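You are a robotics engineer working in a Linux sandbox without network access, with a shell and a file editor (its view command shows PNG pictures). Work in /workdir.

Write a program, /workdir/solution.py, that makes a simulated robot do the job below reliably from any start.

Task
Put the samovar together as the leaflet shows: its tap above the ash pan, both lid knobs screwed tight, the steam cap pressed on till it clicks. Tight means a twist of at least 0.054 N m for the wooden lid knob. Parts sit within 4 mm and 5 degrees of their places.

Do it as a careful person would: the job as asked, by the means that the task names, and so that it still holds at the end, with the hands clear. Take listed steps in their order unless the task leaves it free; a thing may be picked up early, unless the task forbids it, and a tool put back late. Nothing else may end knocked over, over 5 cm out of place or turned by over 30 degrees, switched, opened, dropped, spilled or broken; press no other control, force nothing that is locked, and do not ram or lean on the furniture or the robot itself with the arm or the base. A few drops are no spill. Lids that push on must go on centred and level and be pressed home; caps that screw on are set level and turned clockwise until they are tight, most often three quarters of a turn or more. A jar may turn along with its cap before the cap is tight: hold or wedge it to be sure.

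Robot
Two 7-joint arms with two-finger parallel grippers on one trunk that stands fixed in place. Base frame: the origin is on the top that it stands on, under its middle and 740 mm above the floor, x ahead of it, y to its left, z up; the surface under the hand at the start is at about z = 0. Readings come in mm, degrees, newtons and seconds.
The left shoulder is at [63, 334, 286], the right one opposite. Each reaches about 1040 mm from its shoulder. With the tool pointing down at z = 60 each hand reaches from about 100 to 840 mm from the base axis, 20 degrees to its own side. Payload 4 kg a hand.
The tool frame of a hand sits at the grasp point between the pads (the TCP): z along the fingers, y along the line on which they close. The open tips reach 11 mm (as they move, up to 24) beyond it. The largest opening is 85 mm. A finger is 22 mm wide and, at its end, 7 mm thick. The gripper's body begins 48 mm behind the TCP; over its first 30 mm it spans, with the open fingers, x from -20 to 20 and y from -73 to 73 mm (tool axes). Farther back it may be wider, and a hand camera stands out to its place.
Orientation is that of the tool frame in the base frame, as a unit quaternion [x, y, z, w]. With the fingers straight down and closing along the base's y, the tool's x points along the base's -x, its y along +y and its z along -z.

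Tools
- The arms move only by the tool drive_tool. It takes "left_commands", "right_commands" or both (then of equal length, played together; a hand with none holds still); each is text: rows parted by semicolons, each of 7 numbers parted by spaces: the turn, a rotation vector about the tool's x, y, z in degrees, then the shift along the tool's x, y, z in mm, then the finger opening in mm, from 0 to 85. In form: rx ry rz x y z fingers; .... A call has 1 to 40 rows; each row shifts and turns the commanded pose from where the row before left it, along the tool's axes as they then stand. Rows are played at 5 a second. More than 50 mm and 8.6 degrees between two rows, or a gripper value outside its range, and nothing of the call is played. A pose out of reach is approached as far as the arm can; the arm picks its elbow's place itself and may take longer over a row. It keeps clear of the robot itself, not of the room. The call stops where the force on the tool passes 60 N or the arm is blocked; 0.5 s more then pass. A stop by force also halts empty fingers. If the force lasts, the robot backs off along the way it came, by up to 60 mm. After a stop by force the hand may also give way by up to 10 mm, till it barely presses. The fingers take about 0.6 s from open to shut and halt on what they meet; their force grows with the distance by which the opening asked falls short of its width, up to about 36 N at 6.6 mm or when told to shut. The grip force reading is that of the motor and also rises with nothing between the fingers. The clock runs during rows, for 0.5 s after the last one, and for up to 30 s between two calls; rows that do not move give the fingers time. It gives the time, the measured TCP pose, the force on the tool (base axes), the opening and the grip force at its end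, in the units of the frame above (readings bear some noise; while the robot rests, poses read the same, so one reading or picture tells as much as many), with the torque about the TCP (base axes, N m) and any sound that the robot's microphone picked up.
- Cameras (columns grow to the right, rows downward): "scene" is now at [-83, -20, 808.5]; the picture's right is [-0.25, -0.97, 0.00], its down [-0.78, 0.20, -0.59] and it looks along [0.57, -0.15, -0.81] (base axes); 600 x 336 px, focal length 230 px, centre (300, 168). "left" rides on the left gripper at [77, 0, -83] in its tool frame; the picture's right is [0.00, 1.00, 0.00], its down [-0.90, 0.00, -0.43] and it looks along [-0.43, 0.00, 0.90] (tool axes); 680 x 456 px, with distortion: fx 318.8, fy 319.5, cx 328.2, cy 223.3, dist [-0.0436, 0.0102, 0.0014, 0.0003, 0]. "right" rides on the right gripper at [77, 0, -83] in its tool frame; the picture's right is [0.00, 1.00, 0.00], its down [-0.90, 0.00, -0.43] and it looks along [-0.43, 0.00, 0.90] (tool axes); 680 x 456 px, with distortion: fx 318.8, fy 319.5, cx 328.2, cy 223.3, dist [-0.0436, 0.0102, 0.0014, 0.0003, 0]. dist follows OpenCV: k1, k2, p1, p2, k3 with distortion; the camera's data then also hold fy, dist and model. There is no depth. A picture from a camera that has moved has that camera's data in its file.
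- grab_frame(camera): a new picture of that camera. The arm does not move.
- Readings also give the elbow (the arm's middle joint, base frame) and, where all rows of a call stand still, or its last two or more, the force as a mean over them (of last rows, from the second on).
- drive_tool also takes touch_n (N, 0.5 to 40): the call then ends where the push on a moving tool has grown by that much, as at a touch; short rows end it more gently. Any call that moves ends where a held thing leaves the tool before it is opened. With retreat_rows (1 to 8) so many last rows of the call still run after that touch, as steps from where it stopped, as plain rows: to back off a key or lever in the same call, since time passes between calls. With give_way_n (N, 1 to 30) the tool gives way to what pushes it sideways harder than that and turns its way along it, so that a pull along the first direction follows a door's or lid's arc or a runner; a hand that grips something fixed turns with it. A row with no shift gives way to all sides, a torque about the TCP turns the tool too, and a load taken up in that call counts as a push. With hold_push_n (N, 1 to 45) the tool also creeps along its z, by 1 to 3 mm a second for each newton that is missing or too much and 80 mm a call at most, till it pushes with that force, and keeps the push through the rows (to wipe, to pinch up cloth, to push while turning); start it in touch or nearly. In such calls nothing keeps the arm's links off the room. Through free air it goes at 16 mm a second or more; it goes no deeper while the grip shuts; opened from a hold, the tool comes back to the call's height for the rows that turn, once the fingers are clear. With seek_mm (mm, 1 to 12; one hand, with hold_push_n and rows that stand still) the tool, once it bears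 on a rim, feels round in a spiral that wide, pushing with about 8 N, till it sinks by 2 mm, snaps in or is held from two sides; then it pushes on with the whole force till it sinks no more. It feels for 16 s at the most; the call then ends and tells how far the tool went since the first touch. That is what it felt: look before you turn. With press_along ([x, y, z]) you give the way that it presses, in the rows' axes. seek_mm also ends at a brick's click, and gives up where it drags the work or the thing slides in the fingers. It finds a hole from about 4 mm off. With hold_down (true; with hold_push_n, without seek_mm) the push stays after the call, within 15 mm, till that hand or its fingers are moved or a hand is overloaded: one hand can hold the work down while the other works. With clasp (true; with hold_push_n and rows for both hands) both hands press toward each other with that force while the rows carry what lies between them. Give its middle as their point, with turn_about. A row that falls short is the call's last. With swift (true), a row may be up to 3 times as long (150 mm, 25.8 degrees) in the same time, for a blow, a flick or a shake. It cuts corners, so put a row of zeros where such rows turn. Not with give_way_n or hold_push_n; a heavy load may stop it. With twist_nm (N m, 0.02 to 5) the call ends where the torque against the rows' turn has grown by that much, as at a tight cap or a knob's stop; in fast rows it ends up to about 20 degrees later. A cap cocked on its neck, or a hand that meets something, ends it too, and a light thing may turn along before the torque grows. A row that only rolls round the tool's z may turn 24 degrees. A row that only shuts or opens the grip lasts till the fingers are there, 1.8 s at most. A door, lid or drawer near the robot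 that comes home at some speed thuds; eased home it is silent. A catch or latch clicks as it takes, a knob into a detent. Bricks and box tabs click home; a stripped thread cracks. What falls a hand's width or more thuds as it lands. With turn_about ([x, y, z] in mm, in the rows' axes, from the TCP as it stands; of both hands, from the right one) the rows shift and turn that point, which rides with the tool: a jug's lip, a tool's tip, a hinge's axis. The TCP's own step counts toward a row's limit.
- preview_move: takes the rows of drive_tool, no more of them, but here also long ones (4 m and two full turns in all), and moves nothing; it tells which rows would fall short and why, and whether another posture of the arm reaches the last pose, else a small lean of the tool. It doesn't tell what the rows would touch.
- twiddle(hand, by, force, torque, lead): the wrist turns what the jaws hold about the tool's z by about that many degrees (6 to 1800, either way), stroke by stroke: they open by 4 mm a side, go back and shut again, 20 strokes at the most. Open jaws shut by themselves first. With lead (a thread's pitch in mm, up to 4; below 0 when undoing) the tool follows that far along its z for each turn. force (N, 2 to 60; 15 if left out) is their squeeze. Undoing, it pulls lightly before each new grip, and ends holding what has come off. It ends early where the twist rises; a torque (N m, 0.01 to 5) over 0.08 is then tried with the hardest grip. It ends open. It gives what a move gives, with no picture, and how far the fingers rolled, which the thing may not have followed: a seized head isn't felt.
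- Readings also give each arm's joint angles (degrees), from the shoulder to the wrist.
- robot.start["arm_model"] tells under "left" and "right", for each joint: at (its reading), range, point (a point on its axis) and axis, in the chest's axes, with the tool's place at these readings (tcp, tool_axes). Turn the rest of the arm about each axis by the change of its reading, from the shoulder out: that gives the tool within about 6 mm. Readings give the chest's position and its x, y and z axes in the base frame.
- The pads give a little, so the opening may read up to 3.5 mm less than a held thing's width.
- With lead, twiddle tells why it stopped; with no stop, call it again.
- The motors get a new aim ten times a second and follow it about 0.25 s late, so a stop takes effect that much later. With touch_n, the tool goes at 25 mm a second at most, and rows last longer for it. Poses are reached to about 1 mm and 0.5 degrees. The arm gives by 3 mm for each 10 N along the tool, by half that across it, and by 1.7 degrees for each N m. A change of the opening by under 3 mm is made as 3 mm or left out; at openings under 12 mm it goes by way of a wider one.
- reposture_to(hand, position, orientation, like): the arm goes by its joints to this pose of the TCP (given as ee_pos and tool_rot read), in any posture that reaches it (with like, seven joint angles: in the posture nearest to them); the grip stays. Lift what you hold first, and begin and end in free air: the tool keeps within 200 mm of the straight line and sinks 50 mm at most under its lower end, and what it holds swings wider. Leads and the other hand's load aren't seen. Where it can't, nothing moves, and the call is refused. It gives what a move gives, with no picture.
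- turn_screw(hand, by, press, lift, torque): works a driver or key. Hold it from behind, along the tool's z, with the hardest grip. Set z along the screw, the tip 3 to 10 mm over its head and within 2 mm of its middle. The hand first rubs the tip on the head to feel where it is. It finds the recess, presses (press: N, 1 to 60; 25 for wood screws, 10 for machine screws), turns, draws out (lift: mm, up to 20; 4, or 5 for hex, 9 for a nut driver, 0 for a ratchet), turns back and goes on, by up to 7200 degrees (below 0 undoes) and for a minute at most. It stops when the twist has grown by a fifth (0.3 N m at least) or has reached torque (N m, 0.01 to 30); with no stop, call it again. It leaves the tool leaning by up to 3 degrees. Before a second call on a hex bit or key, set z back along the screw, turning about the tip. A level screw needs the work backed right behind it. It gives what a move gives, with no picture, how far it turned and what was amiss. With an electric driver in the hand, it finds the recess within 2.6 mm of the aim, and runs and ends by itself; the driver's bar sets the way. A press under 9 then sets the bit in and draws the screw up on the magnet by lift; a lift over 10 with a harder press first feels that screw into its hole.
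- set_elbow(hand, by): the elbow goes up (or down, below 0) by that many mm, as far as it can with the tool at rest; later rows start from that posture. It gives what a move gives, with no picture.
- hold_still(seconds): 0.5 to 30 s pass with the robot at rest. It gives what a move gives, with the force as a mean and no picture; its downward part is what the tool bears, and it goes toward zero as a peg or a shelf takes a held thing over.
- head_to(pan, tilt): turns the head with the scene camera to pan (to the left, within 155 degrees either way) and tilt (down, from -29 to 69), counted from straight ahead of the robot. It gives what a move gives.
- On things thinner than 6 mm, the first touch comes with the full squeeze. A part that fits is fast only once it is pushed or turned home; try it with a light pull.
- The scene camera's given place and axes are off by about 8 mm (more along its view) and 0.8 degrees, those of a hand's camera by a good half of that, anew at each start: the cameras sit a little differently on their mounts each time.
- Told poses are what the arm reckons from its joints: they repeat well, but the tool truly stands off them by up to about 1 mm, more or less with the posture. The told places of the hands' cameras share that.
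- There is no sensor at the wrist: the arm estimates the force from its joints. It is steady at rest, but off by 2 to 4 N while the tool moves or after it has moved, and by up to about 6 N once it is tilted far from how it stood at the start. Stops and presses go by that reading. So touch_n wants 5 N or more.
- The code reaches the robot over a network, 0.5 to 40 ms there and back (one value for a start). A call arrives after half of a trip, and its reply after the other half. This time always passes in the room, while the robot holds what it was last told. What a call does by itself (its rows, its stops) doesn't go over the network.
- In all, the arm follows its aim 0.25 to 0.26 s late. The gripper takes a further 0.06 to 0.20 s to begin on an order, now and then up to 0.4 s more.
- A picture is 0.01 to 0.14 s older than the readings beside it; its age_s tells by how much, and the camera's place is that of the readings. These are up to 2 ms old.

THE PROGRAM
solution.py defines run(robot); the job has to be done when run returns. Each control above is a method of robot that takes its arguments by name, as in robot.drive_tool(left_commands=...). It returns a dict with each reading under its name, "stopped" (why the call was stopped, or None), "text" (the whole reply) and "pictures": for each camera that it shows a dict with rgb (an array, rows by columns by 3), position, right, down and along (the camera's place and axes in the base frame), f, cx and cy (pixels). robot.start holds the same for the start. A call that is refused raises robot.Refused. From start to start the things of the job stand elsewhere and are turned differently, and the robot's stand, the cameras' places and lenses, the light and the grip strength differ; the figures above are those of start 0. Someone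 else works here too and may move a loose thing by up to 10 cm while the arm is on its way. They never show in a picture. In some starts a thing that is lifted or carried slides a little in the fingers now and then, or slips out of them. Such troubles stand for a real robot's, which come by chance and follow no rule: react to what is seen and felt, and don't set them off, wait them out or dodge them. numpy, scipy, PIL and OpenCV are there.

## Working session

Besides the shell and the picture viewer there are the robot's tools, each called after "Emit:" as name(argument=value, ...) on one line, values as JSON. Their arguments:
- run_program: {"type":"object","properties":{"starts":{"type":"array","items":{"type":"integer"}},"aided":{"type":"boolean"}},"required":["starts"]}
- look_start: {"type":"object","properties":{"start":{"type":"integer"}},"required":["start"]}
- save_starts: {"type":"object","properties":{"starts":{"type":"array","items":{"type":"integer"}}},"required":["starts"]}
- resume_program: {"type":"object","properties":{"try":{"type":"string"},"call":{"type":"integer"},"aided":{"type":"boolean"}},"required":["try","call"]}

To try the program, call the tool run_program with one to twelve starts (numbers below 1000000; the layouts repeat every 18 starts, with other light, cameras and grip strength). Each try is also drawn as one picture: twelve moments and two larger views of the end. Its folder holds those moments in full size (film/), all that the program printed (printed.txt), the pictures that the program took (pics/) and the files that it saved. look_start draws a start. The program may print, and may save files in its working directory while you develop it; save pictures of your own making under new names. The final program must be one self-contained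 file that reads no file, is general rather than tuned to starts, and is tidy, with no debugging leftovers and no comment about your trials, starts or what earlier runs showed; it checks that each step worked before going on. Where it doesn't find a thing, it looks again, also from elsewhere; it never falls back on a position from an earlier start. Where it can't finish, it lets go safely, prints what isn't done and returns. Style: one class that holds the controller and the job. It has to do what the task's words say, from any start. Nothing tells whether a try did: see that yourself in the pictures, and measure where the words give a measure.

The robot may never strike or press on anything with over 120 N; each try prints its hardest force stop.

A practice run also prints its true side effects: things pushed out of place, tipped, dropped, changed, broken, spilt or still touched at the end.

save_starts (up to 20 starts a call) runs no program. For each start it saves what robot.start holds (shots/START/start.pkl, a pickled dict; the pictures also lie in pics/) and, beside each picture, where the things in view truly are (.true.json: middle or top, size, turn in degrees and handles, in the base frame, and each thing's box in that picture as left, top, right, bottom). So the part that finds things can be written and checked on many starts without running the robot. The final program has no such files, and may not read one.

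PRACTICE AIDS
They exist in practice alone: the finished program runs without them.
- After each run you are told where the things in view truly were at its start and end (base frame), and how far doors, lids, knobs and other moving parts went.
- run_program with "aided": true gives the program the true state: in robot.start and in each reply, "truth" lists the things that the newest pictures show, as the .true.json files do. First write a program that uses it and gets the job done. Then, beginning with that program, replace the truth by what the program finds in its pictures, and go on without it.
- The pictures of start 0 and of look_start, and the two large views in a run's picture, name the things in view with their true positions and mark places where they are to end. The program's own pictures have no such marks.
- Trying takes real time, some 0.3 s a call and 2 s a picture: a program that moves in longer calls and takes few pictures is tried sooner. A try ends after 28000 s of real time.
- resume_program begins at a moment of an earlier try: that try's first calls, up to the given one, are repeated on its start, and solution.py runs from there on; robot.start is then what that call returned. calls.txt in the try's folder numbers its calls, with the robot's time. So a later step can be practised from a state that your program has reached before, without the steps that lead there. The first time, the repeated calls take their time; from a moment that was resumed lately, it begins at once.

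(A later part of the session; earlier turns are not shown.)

Emit:
run_program(starts=[0], aided=true)

```text
start 0: the program ran to its end; ended at 14 s after 15 calls; force stops 0; side effects: none; picture: runs/004_start0/film.png
truly, at the start (base frame, mm): samovar foot middle [506.0, -165.0, 42.0], turned 58.0 degrees; fire grate middle [609.0, -456.0, 22.0], turned 89.0 degrees; samovar boiler middle [449.0, -428.0, 71.0], turned 89.0 degrees; flue pipe middle [388.0, -564.0, 83.0], turned 89.0 degrees; boiler lid middle [445.0, 39.0, 19.0], turned 90.0 degrees; teapot crown middle [575.0, 13.0, 29.0], turned 90.0 degrees; porcelain teapot middle [521.0, 193.0, 41.0], turned 180.0 degrees; tea strainer middle [646.0, 172.0, 29.0], turned 90.0 degrees; teapot lid middle [400.0, 194.0, 23.0], turned 90.0 degrees; ash pan middle [610.0, -351.0, 21.0], turned 89.0 degrees; tap plug middle [485.0, -569.0, 35.0], turned 89.0 degrees; wooden lid knob middle [650.0, -13.0, 21.0], turned 90.0 degrees; wooden lid knob middle [650.0, 42.0, 21.0], turned 90.0 degrees; steam cap middle [651.0, 97.0, 17.0], turned 90.0 degrees; boiler board middle [501.0, -454.0, 11.0], turned 89.0 degrees; samovar leaflet middle [206.0, 71.0, 133.0], turned 93.0 degrees
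truly, at the end (base frame, mm): samovar foot middle [506.0, -165.0, 42.0], turned 58.0 degrees; fire grate middle [609.0, -456.0, 22.0], turned 89.0 degrees; samovar boiler middle [449.0, -428.0, 71.0], turned 89.0 degrees; flue pipe middle [388.0, -564.0, 83.0], turned 89.0 degrees; boiler lid middle [445.0, 39.0, 19.0], turned 90.0 degrees; teapot crown middle [575.0, 13.0, 29.0], turned 90.0 degrees; porcelain teapot middle [521.0, 193.0, 41.0], turned 180.0 degrees; tea strainer middle [646.0, 172.0, 29.0], turned 90.0 degrees; teapot lid middle [400.0, 194.0, 23.0], turned 90.0 degrees; ash pan middle [610.0, -351.0, 21.0], turned 89.0 degrees; tap plug middle [485.0, -569.0, 35.0], turned 89.0 degrees; wooden lid knob middle [650.0, -13.0, 21.0], turned 90.0 degrees; wooden lid knob middle [650.0, 42.0, 21.0], turned 90.0 degrees; steam cap middle [651.0, 97.0, 17.0], turned 90.0 degrees; samovar leaflet middle [206.0, 71.0, 133.0], turned 93.0 degrees; teapot board middle [526.0, 113.0, 4.0], turned 90.0 degrees
left err [-0.4  0.1 -0.2] 0.11 None []
time_s: 2.9
left_ee_pos: [499.6, 70.1, 329.8]
left_tool_rot: [-0.707, 0.707, 0.001, 0.0]
left_ft_force: [-1.5, -0.8, -0.7]
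left_wrist_torque: [0.19, -0.4, 0.08]
left_width: 85.3
left_grip_force: 0.1
left_joint angles: [40.0, 28.2, 17.0, 65.8, -8.0, 87.2, 65.5]
left_elbow: [217.1, 206.1, 656.1]
right_ee_pos: [498.8, -335.3, 244.3]
right_tool_rot: [0.0, 1.0, 0.0, 0.0]
right_ft_force: [-0.1, 0.0, 0.0]
right_wrist_torque: [0.01, 0.05, 0.01]
right_width: 85.3
right_grip_force: 0.0
right_joint angles: [22.8, 22.6, 33.7, 93.4, -13.3, 68.0, -166.1]
right_elbow: [215.1, -272.1, 673.3]
left joints allow a turn about the tool's z of: [120.0, -270.0]
chest position: [0.2, -0.2, 285.8]
chest axes: [[1.0, 0.0, 0.0], [0.0, 1.0, 0.0], [0.0, 0.0, 1.0]]
head pan, tilt: [-14.5, 53.8]
left err [ 0.7 -0.2 -0.2] 0.26 None []
time_s: 5.8
left_ee_pos: [480.7, 69.8, 249.8]
left_tool_rot: [0.966, -0.008, -0.259, 0.0]
left_ft_force: [0.2, 1.9, -0.3]
left_wrist_torque: [-0.17, -0.03, 0.07]
left_width: 85.3
left_grip_force: 0.0
left_joint angles: [35.5, 51.0, 30.8, 48.7, -30.2, 114.3, -13.0]
left_elbow: [331.9, 143.9, 548.0]
right_ee_pos: [498.8, -335.3, 244.3]
right_tool_rot: [0.0, 1.0, 0.0, 0.0]
right_ft_force: [0.0, 0.0, 0.1]
right_wrist_torque: [0.01, 0.05, 0.01]
right_width: 85.3
right_grip_force: 0.0
right_joint angles: [22.8, 22.6, 33.7, 93.4, -13.3, 68.0, -166.1]
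right_elbow: [215.1, -272.1, 673.3]
left joints allow a turn about the tool's z of: [210.0, -160.0]
chest position: [0.2, -0.2, 285.8]
chest axes: [[1.0, 0.0, 0.0], [0.0, 1.0, 0.0], [0.0, 0.0, 1.0]]
head pan, tilt: [-14.5, 53.8]
taken
dict_keys(['stopped', 'text', 'taken', 'truth', 'pictures'])
left err [-1.   0.7  0.2] 0.22 None []
left err [ 0.7 -0.5 -0.1] 0.26 None []
left err [0.1 0.  0.7] 0.25 None []
left err [ 0.3  1.2 -1.3] 0.48 None []
left err [-2.2 -0.6  0.8] 0.63 None []
left err [ 1.   0.2 -0.4] 0.31 None []
```

```bash
cd /workdir; ls -R runs/004_start0; cat runs/004_start0/calls.txt | cut -c1-200; python3 -c "
import json
for s in list(range(36))+[41,59]:
    t=json.load(open(f'shots/{s}/pics/000_scene.true.json'))['things']
    d={x['name']:x for x in t}
    import pickle
    st=pickle.load(open(f'shots/{s}/start.pkl','rb'))
    print(s,[(d[k]['centre'][:2],d[k]['yaw']) for k in ('samovar foot','samovar boiler','boiler lid')], st['left_ee_pos'],st['right_ee_pos'],st['head pan, tilt'], st['pictures']['scene']['position'])
"
```

```text
runs/004_start0:
calls.txt
film
film.png
pics
printed.txt
solution.py

runs/004_start0/film:
00_0s.png
01_0s.png
02_6s.png
03_6s.png
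04_6s.png
05_6s.png
06_12s.png
07_12s.png
08_12s.png
09_12s.png
10_14s.png
11_14s.png

runs/004_start0/pics:
000_left.json
000_left.png
000_right.json
000_right.png
000_scene.json
000_scene.png
004_left.json
004_left.png
006_left.json
006_left.png
008_left.json
008_left.png
010_left.json
010_left.png
013_left.json
013_left.png
015_left.json
015_left.png
017_left.json
017_left.png
1 2.9 s drive_tool
2 5.8 s drive_tool
3 5.8 s grab_frame
4 7.5 s drive_tool
5 7.5 s grab_frame
6 8.8 s drive_tool
7 8.8 s grab_frame
8 10.3 s drive_tool
9 10.3 s grab_frame
10 11.6 s drive_tool
11 11.6 s grab_frame
12 13.1 s drive_tool
13 13.1 s grab_frame
14 14.2 s drive_tool
15 14.2 s grab_frame
0 [([506.0, -165.0], 58.0), ([449.0, -428.0], 89.0), ([445.0, 39.0], 90.0)] [460.6, 3.4, 373.7] [498.8, -335.3, 244.3] [-14.5, 53.8] [-83.  -20.  808.5]
1 [([503.0, -195.0], 73.0), ([447.0, -428.0], 91.0), ([439.0, 22.0], 89.0)] [458.0, 46.8, 374.3] [499.0, -335.3, 244.2] [-13.6, 50.4] [-79.  -19.6 813.4]
2 [([474.0, -212.0], 100.0), ([453.0, -437.0], 90.0), ([443.0, 16.0], 90.0)] [459.5, -22.4, 373.9] [499.3, -335.3, 244.2] [-27.9, 46.8] [-83.1 -40.7 818.6]
3 [([511.0, -157.0], 94.0), ([456.0, -427.0], 88.0), ([435.0, 15.0], 90.0)] [536.8, 85.3, 276.6] [498.7, -334.9, 277.1] [-6.8, 47.3] [-74.1 -10.2 818. ]
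4 [([502.0, -197.0], 104.0), ([456.0, -433.0], 87.0), ([449.0, 22.0], 91.0)] [541.7, 44.7, 289.5] [499.0, -334.7, 289.5] [-6.9, 49.1] [-75.9 -10.1 815.2]
5 [([378.0, 84.0], 56.0), ([171.0, -66.0], 46.0), ([469.0, 257.0], 52.0)] [468.6, 364.1, 352.8] [444.6, -119.5, 311.9] [8.5, 64.2] [-94.5   9.8 795.3]
6 [([474.0, -153.0], 97.0), ([450.0, -426.0], 91.0), ([443.0, 37.0], 88.0)] [460.0, 2.9, 373.7] [434.2, -326.5, 286.1] [-19.4, 54.8] [-86.1 -26.1 807.1]
7 [([472.0, -209.0], 88.0), ([466.0, -427.0], 88.0), ([435.0, 15.0], 90.0)] [459.4, 21.8, 373.9] [499.0, -335.5, 244.3] [-17.1, 52.6] [-82.8 -23.8 810.1]
8 [([502.0, -192.0], 99.0), ([456.0, -438.0], 95.0), ([435.0, 15.0], 90.0)] [456.3, 54.5, 373.9] [499.3, -336.2, 244.0] [-34.0, 60.1] [-100.5  -40.2  800.2]
9 [([464.0, -176.0], 68.0), ([451.0, -432.0], 92.0), ([440.0, 23.0], 92.0)] [492.5, 526.1, 280.4] [487.1, -433.5, 329.8] [-10.0, 49.3] [-76.8 -14.8 814.9]
10 [([484.0, -212.0], 90.0), ([462.0, -425.0], 90.0), ([435.0, 15.0], 90.0)] [497.1, 516.9, 306.0] [365.7, -279.7, 333.5] [-18.3, 60.7] [-92.6 -22.3 799.5]
11 [([516.0, -187.0], 87.0), ([453.0, -430.0], 89.0), ([435.0, 15.0], 90.0)] [459.9, 8.4, 373.1] [498.3, -335.1, 243.9] [-19.5, 54.2] [-83.6 -27.  805.2]
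12 [([493.0, -167.0], 80.0), ([453.0, -425.0], 93.0), ([435.0, 15.0], 90.0)] [543.5, -2.4, 300.5] [498.9, -335.9, 244.2] [-9.6, 51.2] [-78.7 -13.8 812.2]
13 [([474.0, -192.0], 101.0), ([466.0, -425.0], 91.0), ([448.0, 21.0], 93.0)] [543.4, -1.9, 305.9] [499.0, -335.9, 244.0] [-16.0, 48.1] [-77.6 -23.6 816.8]
14 [([496.0, -201.0], 83.0), ([459.0, -430.0], 89.0), ([435.0, 15.0], 90.0)] [457.9, 45.1, 362.0] [498.7, -335.6, 244.2] [-15.8, 53.9] [-83.5 -21.6 808.4]
15 [([505.0, -216.0], 91.0), ([449.0, -434.0], 91.0), ([448.0, 12.0], 90.0)] [538.4, 74.4, 327.6] [499.1, -335.5, 244.5] [-2.8, 65.7] [-95.9  -3.2 793.6]
16 [([514.0, -176.0], 109.0), ([457.0, -439.0], 92.0), ([433.0, 20.0], 89.0)] [459.9, -10.1, 369.2] [498.7, -335.8, 244.0] [-17.1, 53.8] [-84.1 -23.4 808.4]
17 [([499.0, -180.0], 57.0), ([462.0, -425.0], 90.0), ([427.0, 24.0], 88.0)] [541.2, 52.5, 315.4] [499.2, -335.5, 315.7] [-12.8, 54.4] [-83.2 -17.4 807.6]
18 [([506.0, -165.0], 58.0), ([449.0, -428.0], 89.0), ([445.0, 39.0], 90.0)] [457.6, 43.6, 374.3] [499.5, -335.9, 244.2] [-2.2, 56.1] [-83.2  -3.  805.3]
19 [([503.0, -195.0], 73.0), ([447.0, -428.0], 91.0), ([439.0, 22.0], 89.0)] [459.6, 5.6, 373.9] [498.8, -335.4, 244.1] [-20.4, 54.9] [-86.7 -27.3 807. ]
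20 [([474.0, -212.0], 100.0), ([453.0, -437.0], 90.0), ([443.0, 16.0], 90.0)] [540.2, 59.4, 289.2] [499.6, -336.0, 289.1] [-24.9, 56.0] [-90.2 -32.3 805.5]
21 [([511.0, -157.0], 94.0), ([456.0, -427.0], 88.0), ([435.0, 15.0], 90.0)] [539.7, 61.4, 289.1] [499.1, -335.1, 289.0] [-16.1, 47.0] [-76.6 -24.1 818.4]
22 [([502.0, -197.0], 104.0), ([456.0, -433.0], 87.0), ([449.0, 22.0], 91.0)] [540.5, 58.2, 322.0] [499.0, -335.5, 244.4] [-12.6, 43.6] [-72.1 -19.6 823.6]
23 [([378.0, 84.0], 56.0), ([171.0, -66.0], 46.0), ([469.0, 257.0], 52.0)] [383.3, 255.3, 344.2] [452.7, -81.6, 295.7] [2.8, 62.6] [-91.7   3.3 797.1]
24 [([474.0, -153.0], 97.0), ([449.0, -426.0], 91.0), ([443.0, 36.0], 88.0)] [458.2, 33.1, 372.7] [470.9, -464.4, 323.2] [-17.4, 54.1] [-84.4 -23.7 808.1]
25 [([472.0, -209.0], 88.0), ([466.0, -427.0], 88.0), ([435.0, 15.0], 90.0)] [540.2, 59.0, 290.8] [499.0, -335.7, 290.3] [-8.5, 56.4] [-84.4 -11.2 805. ]
26 [([502.0, -192.0], 99.0), ([456.0, -438.0], 95.0), ([435.0, 15.0], 90.0)] [456.2, 56.2, 374.1] [498.7, -334.8, 244.2] [-18.2, 53.8] [-84.4 -24.9 808.5]
27 [([464.0, -176.0], 68.0), ([451.0, -432.0], 92.0), ([440.0, 23.0], 92.0)] [375.8, 17.8, 334.3] [434.2, -328.1, 298.3] [-17.6, 51.9] [-82.1 -24.7 811.1]
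28 [([484.0, -212.0], 90.0), ([462.0, -425.0], 90.0), ([435.0, 15.0], 90.0)] [456.6, 53.8, 373.9] [473.7, -496.0, 342.1] [-18.4, 53.2] [-83.9 -25.3 809.2]
29 [([516.0, -187.0], 87.0), ([453.0, -430.0], 89.0), ([435.0, 15.0], 90.0)] [455.9, 56.9, 374.1] [498.7, -335.4, 244.2] [-16.5, 52.6] [-82.4 -23.  810.2]
30 [([493.0, -167.0], 80.0), ([453.0, -425.0], 93.0), ([435.0, 15.0], 90.0)] [538.4, 74.7, 286.7] [499.6, -336.0, 286.8] [-13.5, 50.7] [-79.3 -19.4 812.9]
31 [([474.0, -192.0], 101.0), ([466.0, -425.0], 91.0), ([448.0, 21.0], 93.0)] [542.8, 27.2, 287.0] [499.0, -334.9, 287.2] [-0.5, 57.1] [-8.440e+01 -6.000e-01  8.041e+02]
32 [([496.0, -201.0], 83.0), ([459.0, -430.0], 89.0), ([435.0, 15.0], 90.0)] [458.8, 31.9, 373.9] [498.6, -335.2, 243.8] [-17.2, 53.0] [-83.1 -23.8 809.6]
33 [([505.0, -216.0], 91.0), ([449.0, -434.0], 91.0), ([448.0, 12.0], 90.0)] [541.2, 51.9, 309.1] [499.2, -335.3, 244.3] [-7.2, 46.3] [-73.2 -10.9 819.4]
34 [([514.0, -176.0], 109.0), ([457.0, -439.0], 92.0), ([433.0, 20.0], 89.0)] [542.8, 29.5, 302.4] [499.1, -335.5, 302.0] [-4.1, 48.3] [-74.7  -6.2 816.4]
35 [([499.0, -180.0], 57.0), ([462.0, -425.0], 90.0), ([427.0, 24.0], 88.0)] [541.4, 45.0, 318.9] [498.8, -335.5, 318.8] [-26.0, 60.4] [-95.9 -31.2 799.7]
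41 [([378.0, 84.0], 56.0), ([171.0, -66.0], 46.0), ([469.0, 257.0], 52.0)] [399.1, 228.2, 361.8] [436.2, -145.5, 280.1] [6.9, 62.6] [-92.1   8.3 797.1]
59 [([378.0, 84.0], 56.0), ([171.0, -66.0], 46.0), ([469.0, 257.0], 52.0)] [511.1, 306.3, 304.6] [367.0, -84.1, 340.2] [5.7, 63.0] [-92.4   6.7 796.7]
```

View /workdir/runs/004_start0/film.png

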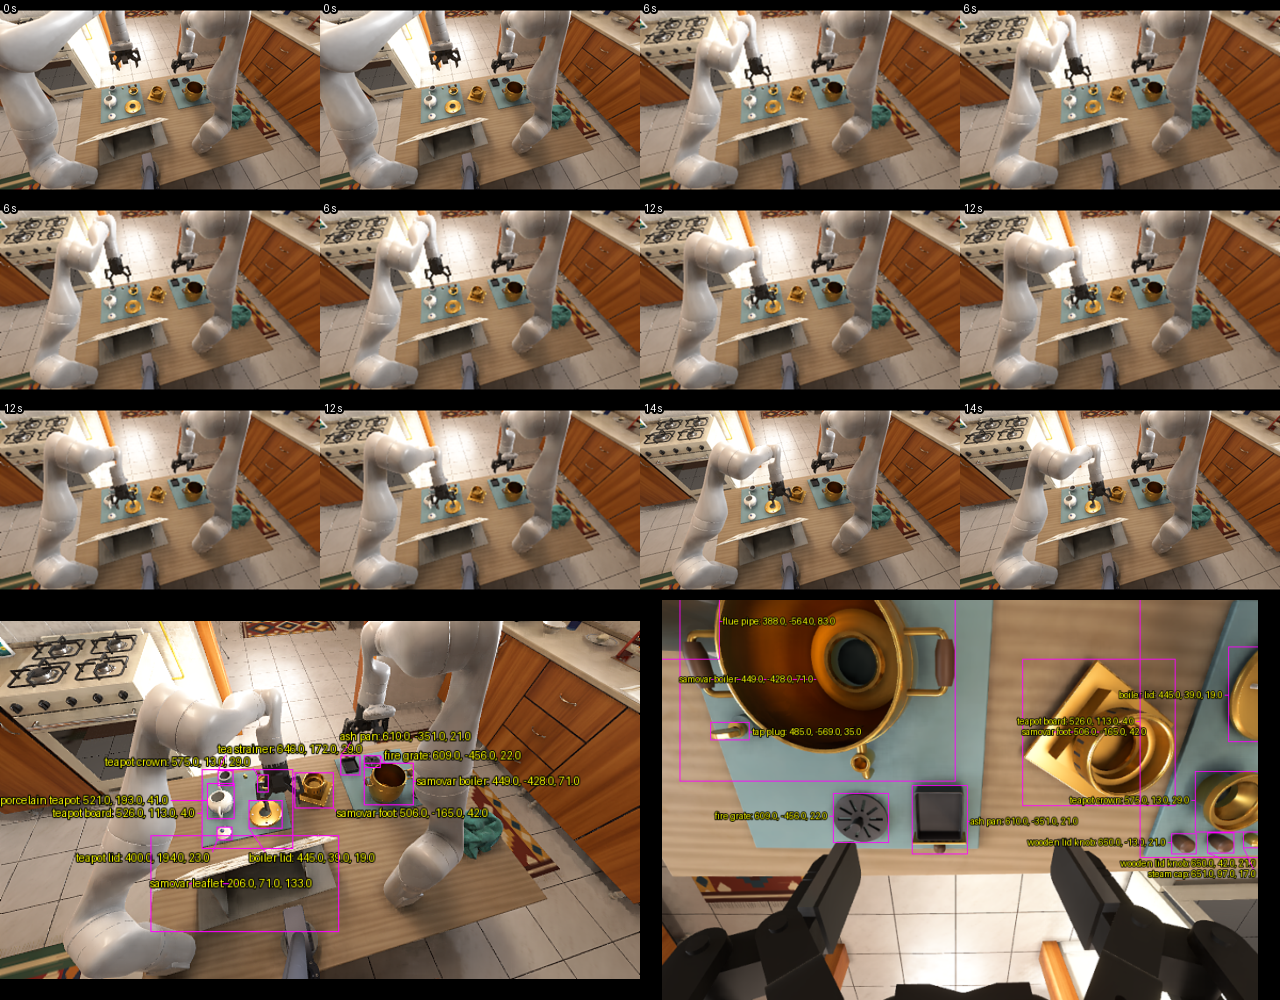

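```bash
cd /workdir; python3 -c "
import cv2,numpy as np
ims=[cv2.imread(f'runs/004_start0/pics/{n:03d}_left.png')[::-1,::-1] for n in (4,6,10,15)]
cv2.imwrite('pics/a.png',np.vstack([np.hstack(ims[:2]),np.hstack(ims[2:])]))
"
```

```text
(no output)
```

View /workdir/pics/a.png

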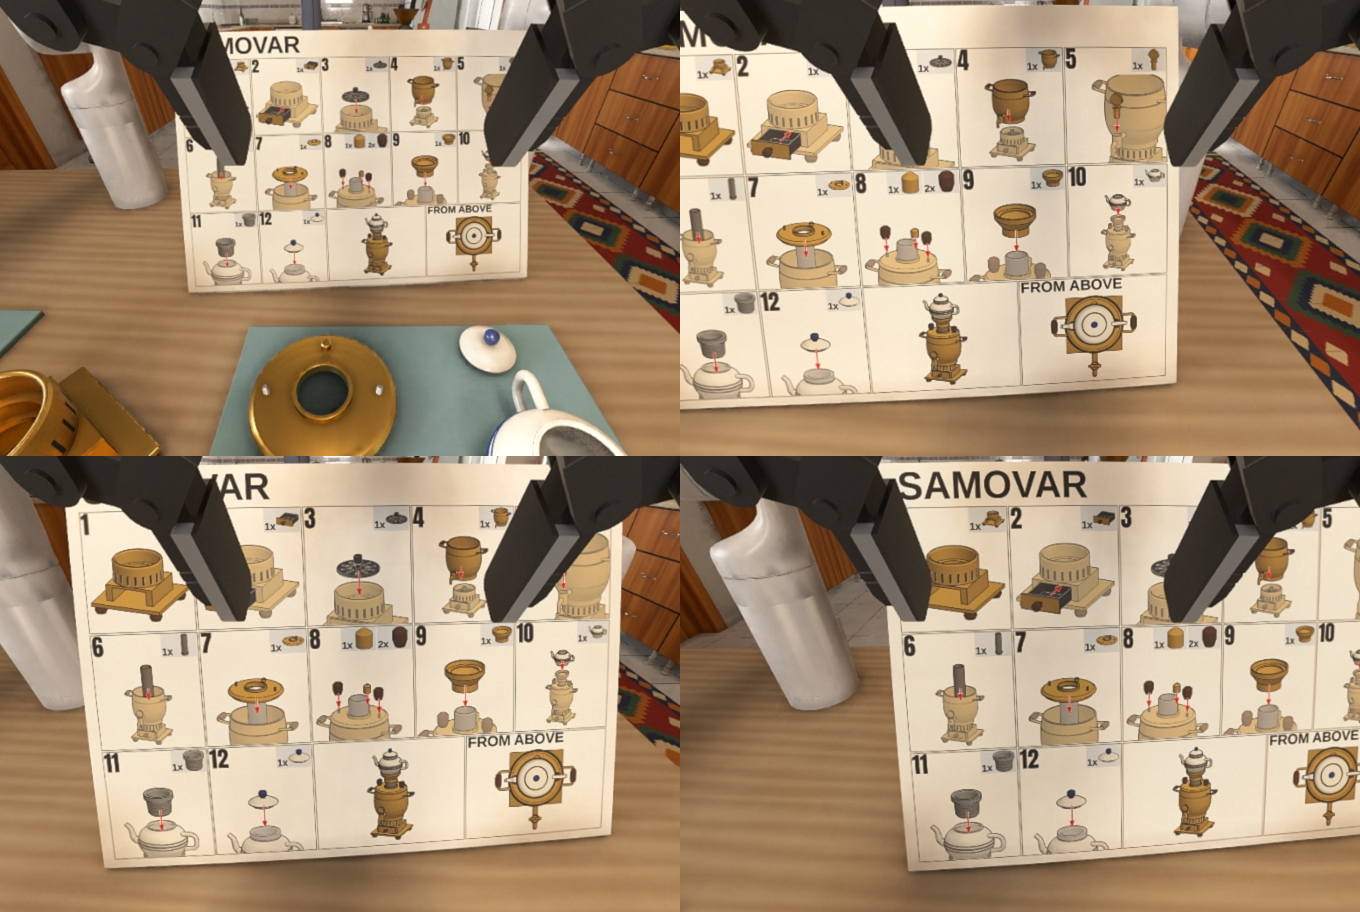

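```bash
cd /workdir; cat > base_dev.py <<'EOF'
import numpy as np, json, pickle
from scipy.spatial.transform import Rotation as Rot
CAM = np.array([77., 0, -83])
def down(yaw=0, tilt=0):
    return Rot.from_euler('z', yaw, degrees=True) * Rot.from_euler('y', 180 + tilt, degrees=True)

class C:
    def __init__(s, robot):
        s.r = robot; s.last = robot.start; s.grip = {'left': 85, 'right': 85}; s.n = 0
    def pose(s, h):
        return np.array(s.last[h + '_ee_pos']), Rot.from_quat(s.last[h + '_tool_rot'])
    def go(s, h, p, R, **kw):
        p0, R0 = s.pose(h); p = np.array(p, float)
        rv = (R0.inv() * R).as_rotvec(degrees=True)
        n = int(max(1, np.ceil(np.linalg.norm(p - p0) / 40), np.ceil(np.linalg.norm(rv) / 8)))
        rows = []; Rc = R0
        for i in range(n):
            d = Rc.inv().apply((p - p0) / n)
            rows.append(' '.join('%.3f' % v for v in [*(rv / n), *d, s.grip[h]]))
            Rc = Rc * Rot.from_rotvec(rv / n, degrees=True)
        s.last = s.r.drive_tool(**{h + '_commands': ';'.join(rows)}, **kw)
        p1, R1 = s.pose(h)
        e = np.linalg.norm(p1 - p)
        if e > 3 or s.last['stopped']: print(h, p.round(), 'err', (p1 - p).round(1), np.degrees((R1.inv() * R).magnitude()).round(2), s.last['stopped'], s.last[h + '_joint angles'])
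    def shot(s, h, tag=''):
        r = s.r.grab_frame(camera=h)
        d = dict(r['pictures'][h]); d['hand'] = h; d['truth'] = r.get('truth'); d['tag'] = tag
        if h != 'scene':
            d['p'] = s.last[h + '_ee_pos']; d['q'] = s.last[h + '_tool_rot']; d['j'] = s.last[h + '_joint angles']
        pickle.dump(d, open('v%03d.pkl' % s.n, 'wb')); s.n += 1
        return d
    def look(s, h, tgt, yaw, tilt, dist, up=8):
        R = down(yaw, tilt)
        a = np.radians(25.5 - up)
        cam = np.array(tgt) - dist * R.apply([-np.sin(a), 0, np.cos(a)])
        s.go(h, cam - R.apply(CAM), R)
        return s.shot(h, str((tgt, yaw, tilt, dist)))
EOF
cat base_dev.py > solution.py; cat >> solution.py <<'EOF'
def run(robot):
    c = C(robot)
    c.go('left', [500, 70, 330], down(90))
    c.go('left', [480, 70, 250], down(179, -30))
    for z, x in ((100, 305), (170, 285), (235, 262)):
        for y in (215, 135, 60, -20, -85):
            c.go('left', [x + 6 - (y - 71) * 0.05, y, z], down(183, -42))
            c.shot('left')
    c.go('left', [480, 70, 280], down(179, -30))
EOF
```

```text
(no output)
```

Emit:
run_program(starts=[0], aided=true)

```text
start 0: the program ran to its end; ended at 28 s after 33 calls; force stops 0; side effects: none; picture: runs/005_start0/film.png
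truly, at the start (base frame, mm): samovar foot middle [506.0, -165.0, 42.0], turned 58.0 degrees; fire grate middle [609.0, -456.0, 22.0], turned 89.0 degrees; samovar boiler middle [449.0, -428.0, 71.0], turned 89.0 degrees; flue pipe middle [388.0, -564.0, 83.0], turned 89.0 degrees; boiler lid middle [445.0, 39.0, 19.0], turned 90.0 degrees; teapot crown middle [575.0, 13.0, 29.0], turned 90.0 degrees; porcelain teapot middle [521.0, 193.0, 41.0], turned 180.0 degrees; tea strainer middle [646.0, 172.0, 29.0], turned 90.0 degrees; teapot lid middle [400.0, 194.0, 23.0], turned 90.0 degrees; ash pan middle [610.0, -351.0, 21.0], turned 89.0 degrees; tap plug middle [485.0, -569.0, 35.0], turned 89.0 degrees; wooden lid knob middle [650.0, -13.0, 21.0], turned 90.0 degrees; wooden lid knob middle [650.0, 42.0, 21.0], turned 90.0 degrees; steam cap middle [651.0, 97.0, 17.0], turned 90.0 degrees; boiler board middle [501.0, -454.0, 11.0], turned 89.0 degrees; samovar leaflet middle [206.0, 71.0, 133.0], turned 93.0 degrees
truly, at the end (base frame, mm): samovar foot middle [506.0, -165.0, 42.0], turned 58.0 degrees; fire grate middle [609.0, -456.0, 22.0], turned 89.0 degrees; samovar boiler middle [449.0, -428.0, 71.0], turned 89.0 degrees; flue pipe middle [388.0, -564.0, 83.0], turned 89.0 degrees; boiler lid middle [445.0, 39.0, 19.0], turned 90.0 degrees; teapot crown middle [575.0, 13.0, 29.0], turned 90.0 degrees; porcelain teapot middle [521.0, 193.0, 41.0], turned 180.0 degrees; tea strainer middle [646.0, 172.0, 29.0], turned 90.0 degrees; teapot lid middle [400.0, 194.0, 23.0], turned 90.0 degrees; ash pan middle [610.0, -351.0, 21.0], turned 89.0 degrees; tap plug middle [485.0, -569.0, 35.0], turned 89.0 degrees; wooden lid knob middle [650.0, -13.0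, 21.0], turned 90.0 degrees; wooden lid knob middle [650.0, 42.0, 21.0], turned 90.0 degrees; steam cap middle [651.0, 97.0, 17.0], turned 90.0 degrees; boiler board middle [501.0, -454.0, 11.0], turned 89.0 degrees; teapot board middle [526.0, 113.0, 4.0], turned 90.0 degrees
```

```bash
cd /workdir; ls runs/005_start0; cat > leaf.py <<'EOF'
import cv2,numpy as np,pickle,glob
V=[pickle.load(open(f,'rb')) for f in sorted(glob.glob('runs/005_start0/v*.pkl'))]
print(len(V), V[0]['truth'] and V[0]['truth'][0])
ims=[v['rgb'][::-1,::-1,::-1] for v in V]
cv2.imwrite('pics/a.png',np.vstack([np.hstack([ims[0],ims[2]]),np.hstack([ims[5],ims[7]])]))
cv2.imwrite('pics/b.png',np.vstack([np.hstack([ims[10],ims[12]]),np.hstack([ims[13],ims[3]])]))
EOF
python3 leaf.py
```

```text
calls.txt
film
film.png
pics
printed.txt
solution.py
v000.pkl
v001.pkl
v002.pkl
v003.pkl
v004.pkl
v005.pkl
v006.pkl
v007.pkl
v008.pkl
v009.pkl
v010.pkl
v011.pkl
v012.pkl
v013.pkl
v014.pkl
15 {'name': 'samovar foot', 'centre': [506.0, -165.0, 42.0], 'size': [124.0, 124.0, 84.0], 'yaw': 58.0, 'tilt': 0, 'foot_top_z': [0.0, 84.0]}
```

View /workdir/pics/a.png

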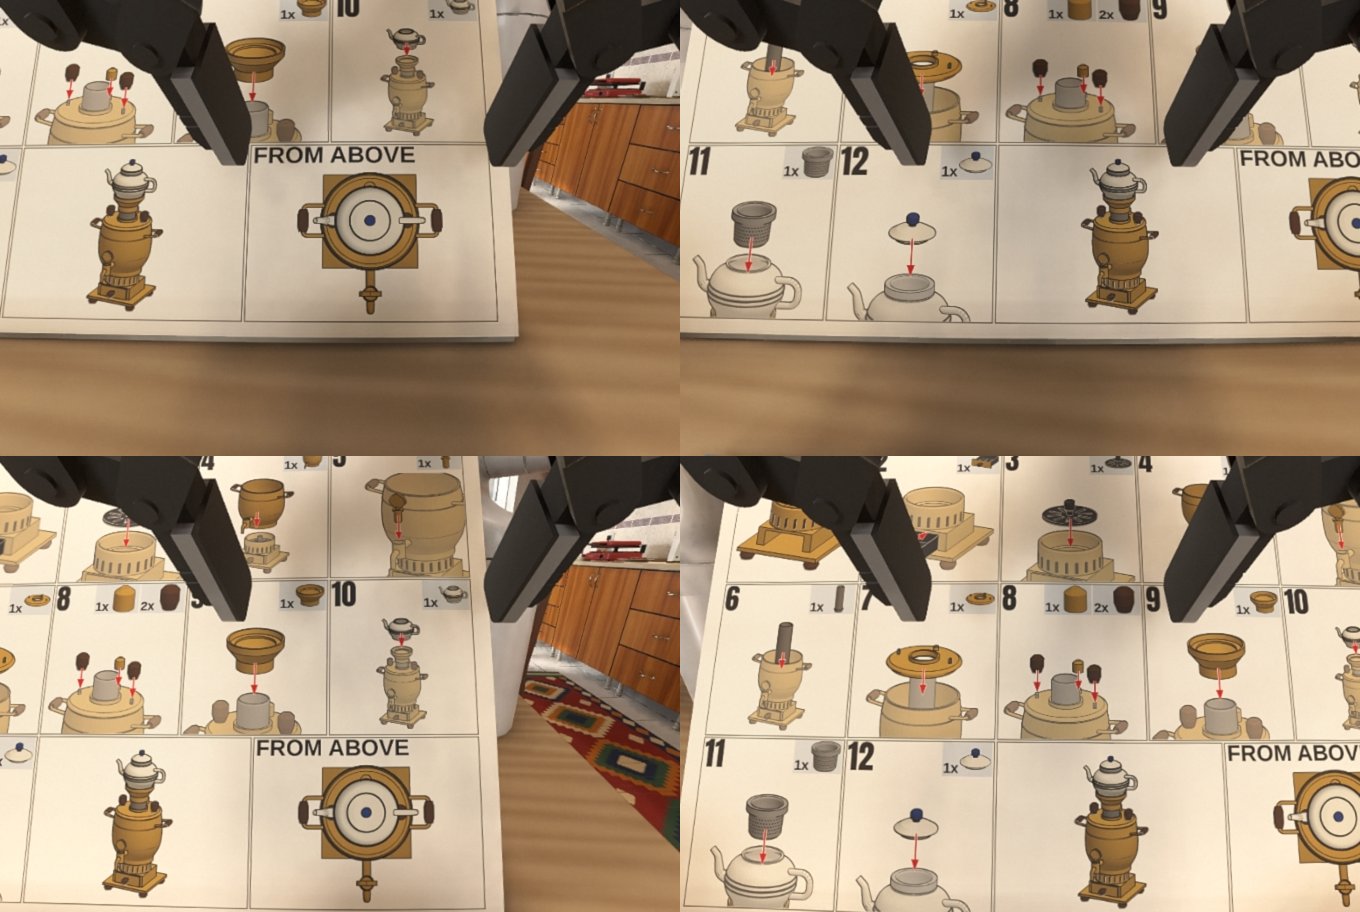

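View /workdir/pics/b.png

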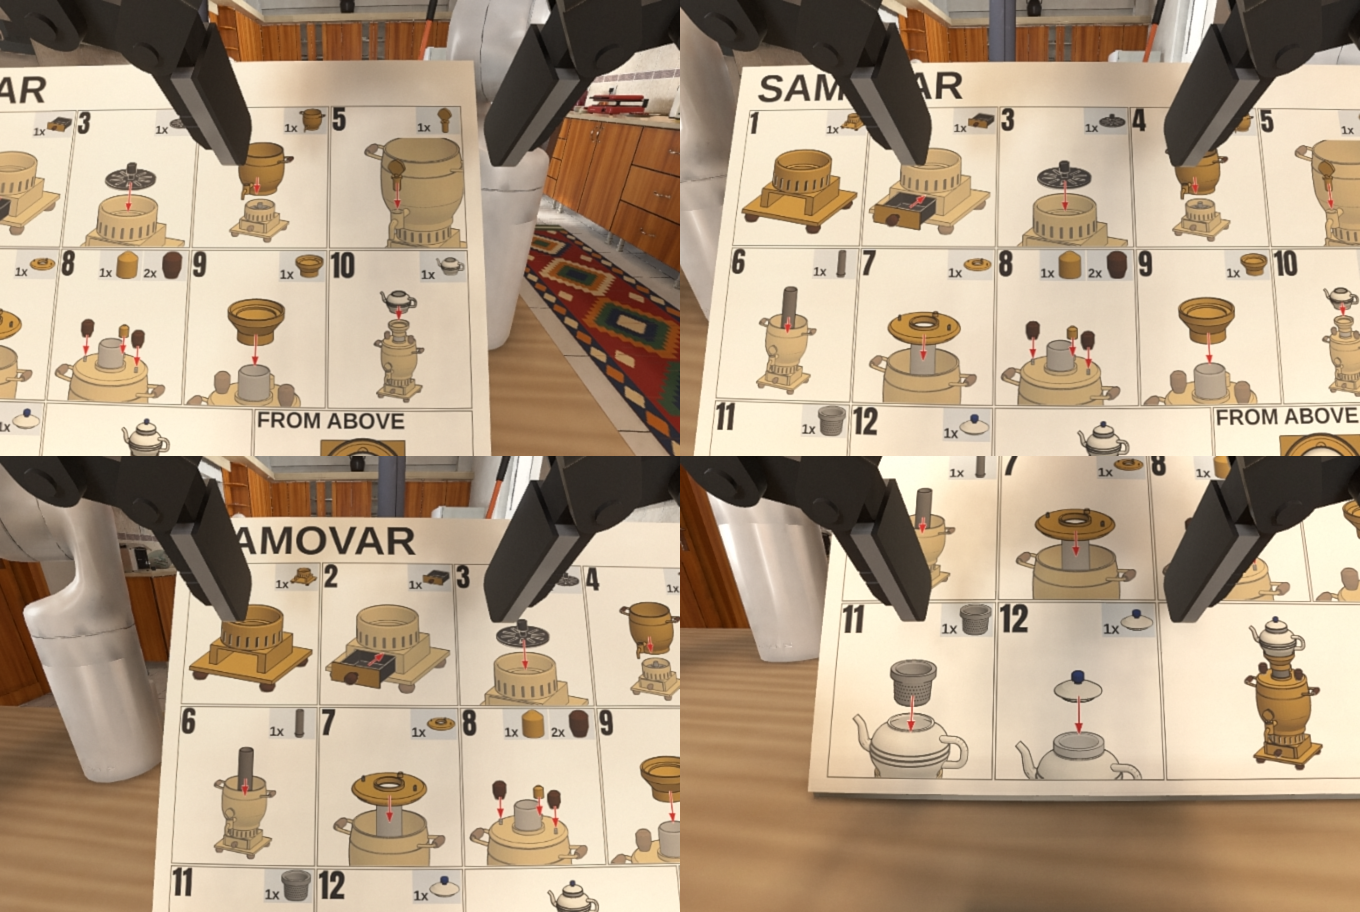

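```bash
cd /workdir; cat >> leaf.py <<'EOF'
def z(i,x0,y0,x1,y1,k): return cv2.resize(ims[i][y0:y1,x0:x1],None,fx=k,fy=k,interpolation=cv2.INTER_CUBIC)
a=z(0,285,160,455,320,4); b=z(0,45,160,215,320,4)
c=z(10,330,100,500,260,4); d=z(13,160,100,330,260,4); d=z(13,300,100,470,260,4)
cv2.imwrite('pics/a.png',np.vstack([np.hstack([a,b]),np.hstack([c,d])]))
EOF
python3 leaf.py
```

```text
15 {'name': 'samovar foot', 'centre': [506.0, -165.0, 42.0], 'size': [124.0, 124.0, 84.0], 'yaw': 58.0, 'tilt': 0, 'foot_top_z': [0.0, 84.0]}
```

View /workdir/pics/a.png

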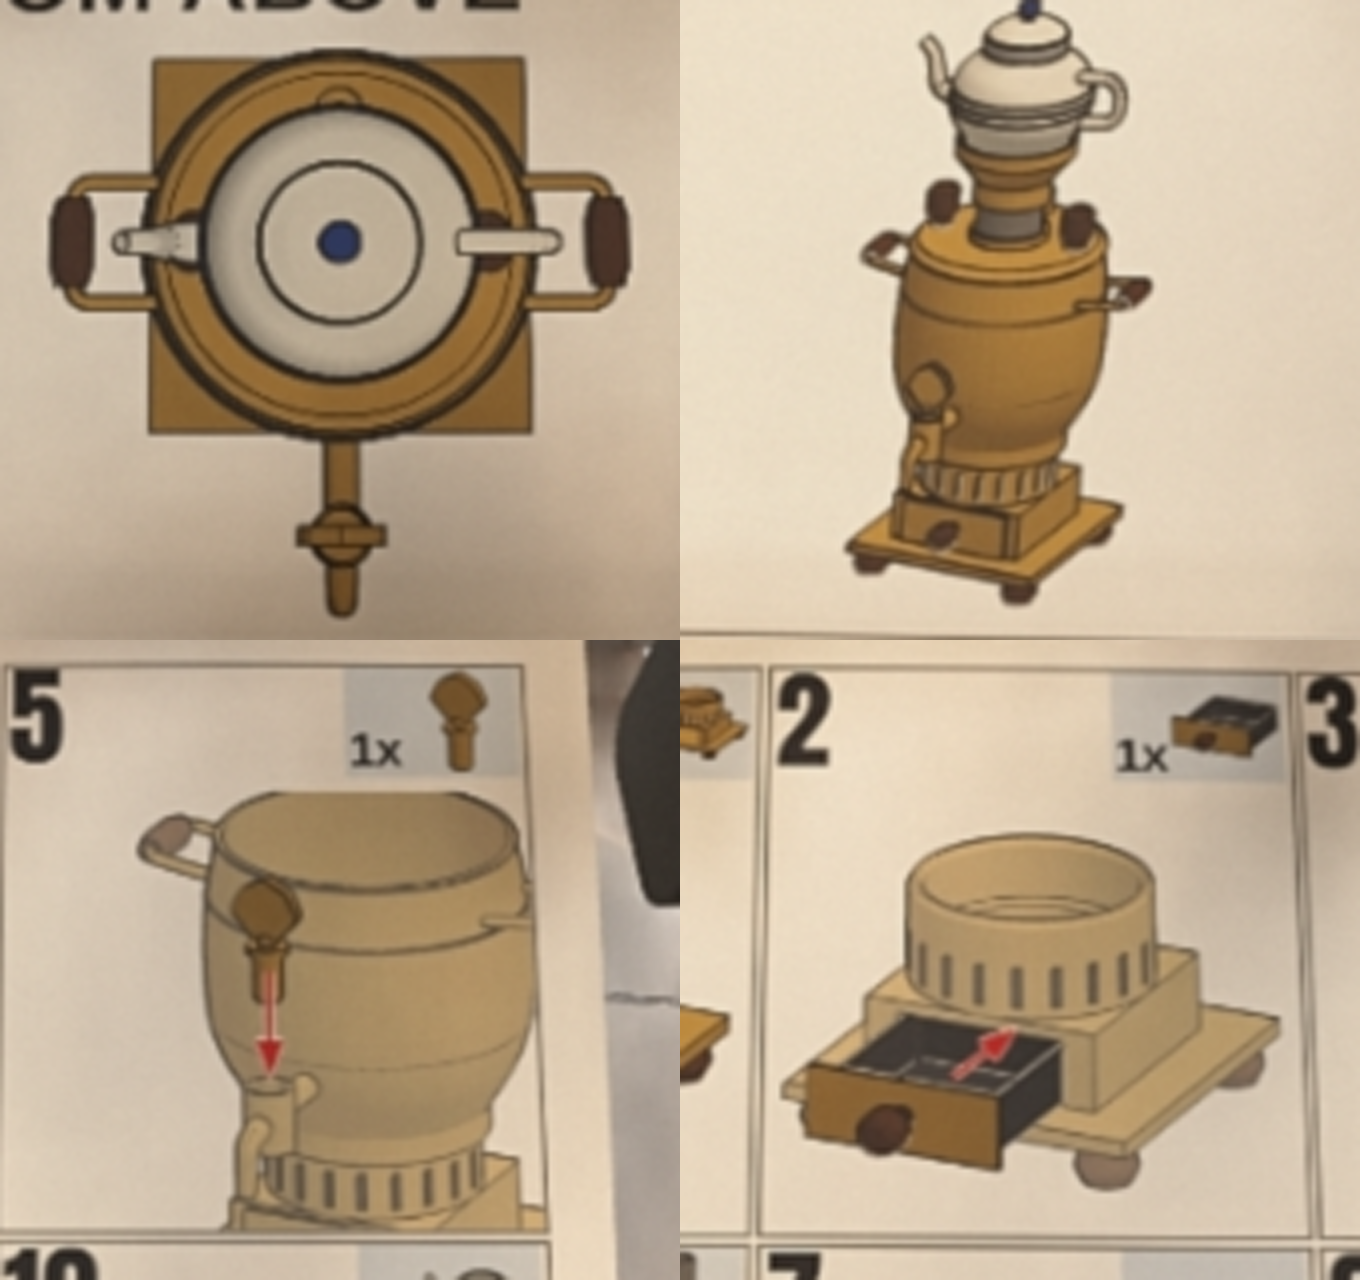

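```bash
cd /workdir; cat base_dev.py > solution.py; cat >> solution.py <<'EOF'
def run(robot):
    c = C(robot)
    def L(h, t, views):
        for yaw, tilt, dist in views:
            R = down(yaw, tilt); a = np.radians(17.5)
            p = np.array(t) - dist * R.apply([-np.sin(a), 0, np.cos(a)]) - R.apply(CAM)
            p0, R0 = c.pose(h)
            zz = 230
            if min(p[2], p0[2]) < 200:
                c.go(h, [p0[0], p0[1], max(zz, p0[2])], R0)
                c.go(h, [p[0], p[1], max(zz, p[2])], R)
            c.look(h, t, yaw, tilt, dist)
            print(c.n - 1, h, t, yaw, tilt, dist, c.last[h + '_joint angles'])
    c.go('left', [450, 300, 350], down(0))
    c.go('right', [500, -335, 300], down(0))
    foot = (506, -165, 50)
    L('right', foot, [(0, 18, 250), (0, 0, 200), (0, -35, 200), (-32, -45, 190), (58, -35, 200), (58, 18, 190), (120, -20, 190), (148, -35, 190), (148, 18, 190)])
    pan = (610, -351, 20)
    L('right', pan, [(148, -20, 170), (90, 18, 160), (90, -20, 160), (0, 18, 160)])
    gr = (609, -456, 20)
    L('right', gr, [(0, 18, 150), (90, -30, 160), (90, 0, 160)])
    b = (449, -428, 90)
    L('right', b, [(90, 18, 260), (170, -15, 240), (170, -40, 230), (0, 18, 260), (0, 18, 210), (0, -30, 260), (-90, -20, 260), (-90, 18, 260)])
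    L('right', (485, -569, 35), [(0, 18, 240), (90, -25, 200), (140, -30, 170)])
    L('right', (388, -564, 100), [(90, -35, 220), (90, 18, 230), (0, 18, 230)])
    c.go('right', [450, -450, 330], down(0))
    lid = (445, 39, 20)
    L('left', (520, 110, 20), [(0, 18, 380), (90, 18, 380)])
    L('left', lid, [(0, 18, 180), (90, 18, 180), (90, -20, 180), (179, -25, 190)])
    L('left', (575, 13, 30), [(90, 18, 160), (90, -35, 170), (0, -15, 160), (0, 18, 160)])
    L('left', (650, 15, 20), [(0, 18, 150), (0, -15, 150), (90, -35, 150), (179, -20, 150)])
    L('left', (651, 97, 17), [(179, -20, 150), (0, 18, 150)])
    L('left', (646, 172, 29), [(0, 18, 160), (-90, -35, 160), (-90, 0, 160)])
    L('left', (521, 193, 41), [(-90, -45, 190), (-90, -15, 190), (-90, 18, 190), (0, 18, 190), (0, -10, 200)])
    L('left', (400, 194, 23), [(0, 18, 160), (-90, -35, 150), (-90, 0, 150)])
EOF
```

```text
(no output)
```

Emit:
run_program(starts=[0], aided=true)

```text
start 0: the program ran to its end; ended at 236 s after 213 calls; force stops 0; side effects: none; picture: runs/006_start0/film.png
truly, at the start (base frame, mm): samovar foot middle [506.0, -165.0, 42.0], turned 58.0 degrees; fire grate middle [609.0, -456.0, 22.0], turned 89.0 degrees; samovar boiler middle [449.0, -428.0, 71.0], turned 89.0 degrees; flue pipe middle [388.0, -564.0, 83.0], turned 89.0 degrees; boiler lid middle [445.0, 39.0, 19.0], turned 90.0 degrees; teapot crown middle [575.0, 13.0, 29.0], turned 90.0 degrees; porcelain teapot middle [521.0, 193.0, 41.0], turned 180.0 degrees; tea strainer middle [646.0, 172.0, 29.0], turned 90.0 degrees; teapot lid middle [400.0, 194.0, 23.0], turned 90.0 degrees; ash pan middle [610.0, -351.0, 21.0], turned 89.0 degrees; tap plug middle [485.0, -569.0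, 35.0], turned 89.0 degrees; wooden lid knob middle [650.0, -13.0, 21.0], turned 90.0 degrees; wooden lid knob middle [650.0, 42.0, 21.0], turned 90.0 degrees; steam cap middle [651.0, 97.0, 17.0], turned 90.0 degrees; boiler board middle [501.0, -454.0, 11.0], turned 89.0 degrees; samovar leaflet middle [206.0, 71.0, 133.0], turned 93.0 degrees
truly, at the end (base frame, mm): samovar foot middle [506.0, -165.0, 42.0], turned 58.0 degrees; fire grate middle [609.0, -456.0, 22.0], turned 89.0 degrees; samovar boiler middle [449.0, -428.0, 71.0], turned 89.0 degrees; flue pipe middle [388.0, -564.0, 83.0], turned 89.0 degrees; boiler lid middle [475.0, 29.0, 19.0], turned 93.0 degrees; teapot crown middle [606.0, 11.0, 29.0], turned 93.0 degrees; porcelain teapot middle [541.0, 188.0, 41.0], turned -176.0 degrees; tea strainer middle [666.0, 176.0, 29.0], turned 94.0 degrees; teapot lid middle [420.0, 180.0, 23.0], turned 94.0 degrees; ash pan middle [610.0, -351.0, 21.0], turned 89.0 degrees; tap plug middle [485.0, -569.0, 35.0], turned 89.0 degrees; wooden lid knob middle [683.0, -9.0, 21.0], turned 94.0 degrees; wooden lid knob middle [680.0, 46.0, 21.0], turned 94.0 degrees; steam cap middle [676.0, 101.0, 17.0], turned 94.0 degrees; samovar leaflet middle [293.0, 36.0, 133.0], turned 97.0 degrees; teapot board middle [551.0, 108.0, 4.0], turned 94.0 degrees
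2.3, 3.2, 23.6, 110.8, 137.2]
left [695. 172.  86.] err [ -9.  -53.   52.3] 14.1 None [17.5, 77.1, -22.5, 2.3, 20.5, 111.4, 149.5]
46 left (646, 172, 29) 0 18 160 [17.5, 77.1, -22.5, 2.3, 20.5, 111.4, 149.5]
left [686. 119. 230.] err [ -2.2   0.6 -71.2] 0.58 None [17.6, 76.1, -28.5, 1.1, 26.4, 113.1, 149.6]
left [646. 188. 230.] err [ 15.5 -28.4 -29.1] 45.04 None [-16.0, 83.4, -118.4, 64.5, 87.9, 101.9, 175.6]
left [646. 188. 103.] err [ 14.6 -28.4  97.3] 44.78 None [-14.7, 86.2, -124.1, 65.7, 93.3, 105.6, 175.0]
47 left (646, 172, 29) -90 -35 160 [-14.7, 86.2, -124.1, 65.7, 93.3, 105.6, 175.0]
left [661. 160. 230.] err [  0.1   0.2 -19. ] 0.13 None [-15.1, 84.0, -122.0, 64.5, 90.6, 104.6, 175.3]
left [646. 143. 230.] err [ 14.7  17.1 -19. ] 46.49 None [-15.1, 84.0, -122.1, 64.5, 90.6, 104.6, 175.3]
left [646. 143.  99.] err [ 14.7  17.1 112.3] 46.49 None [-15.1, 84.0, -122.1, 64.5, 90.6, 104.6, 175.3]
48 left (646, 172, 29) -90 0 160 [-15.1, 84.0, -122.1, 64.5, 90.6, 104.6, 175.3]
left [661. 160. 230.] err [-0.8  0.5 -7.3] 0.4 None [-14.5, 83.1, -123.2, 63.2, 90.7, 106.0, 175.2]
left [521. 248. 230.] err [137.  -85.2  -8.3] 48.74 None [-15.1, 83.5, -123.5, 63.8, 90.3, 105.9, 175.5]
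left [521. 248. 124.] err [134.5 -83.7  95. ] 47.94 None [-15.6, 84.6, -124.9, 65.3, 90.9, 106.2, 175.5]
49 left (521, 193, 41) -90 -45 190 [-15.6, 84.6, -124.9, 65.3, 90.9, 106.2, 175.5]
left [521. 199. 230.] err [ 1.334e+02 -3.360e+01  1.000e-01] 42.05 None [-15.1, 83.9, -126.3, 64.5, 91.5, 107.6, 175.5]
left [521. 199. 141.] err [131.5 -32.3  86.9] 42.06 None [-15.4, 84.2, -126.3, 65.2, 91.3, 107.6, 175.2]
50 left (521, 193, 41) -90 -15 190 [-15.4, 84.2, -126.3, 65.2, 91.3, 107.6, 175.2]
left [521. 144. 230.] err [130.4  22.8  -0.2] 55.88 None [-15.3, 83.9, -126.0, 65.2, 91.1, 107.7, 175.4]
left [521. 144. 128.] err [129.   22.8 100.1] 55.63 None [-14.1, 85.3, -129.2, 65.7, 94.4, 110.3, 175.1]
51 left (521, 193, 41) -90 18 190 [-14.1, 85.3, -129.2, 65.7, 94.4, 110.3, 175.1]
52 left (521, 193, 41) 0 18 190 [-11.3, 71.5, -76.1, 59.1, 53.8, 101.0, 133.9]
53 left (521, 193, 41) 0 -10 200 [-23.8, 52.0, -76.1, 102.5, 63.9, 67.9, 108.7]
54 left (400, 194, 23) 0 18 160 [-19.5, 66.3, -71.8, 91.5, 49.1, 81.3, 119.3]
left [400. 202.  90.] err [ -1.8  -0.7 116.7] 0.33 None [-25.1, 105.0, -153.9, 118.6, 72.0, 117.4, 175.2]
55 left (400, 194, 23) -90 -35 150 [-25.1, 105.0, -153.9, 118.6, 72.0, 117.4, 175.2]
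56 left (400, 194, 23) -90 0 150 [-16.9, 85.4, -104.5, 115.6, 79.3, 100.8, 169.7]
```

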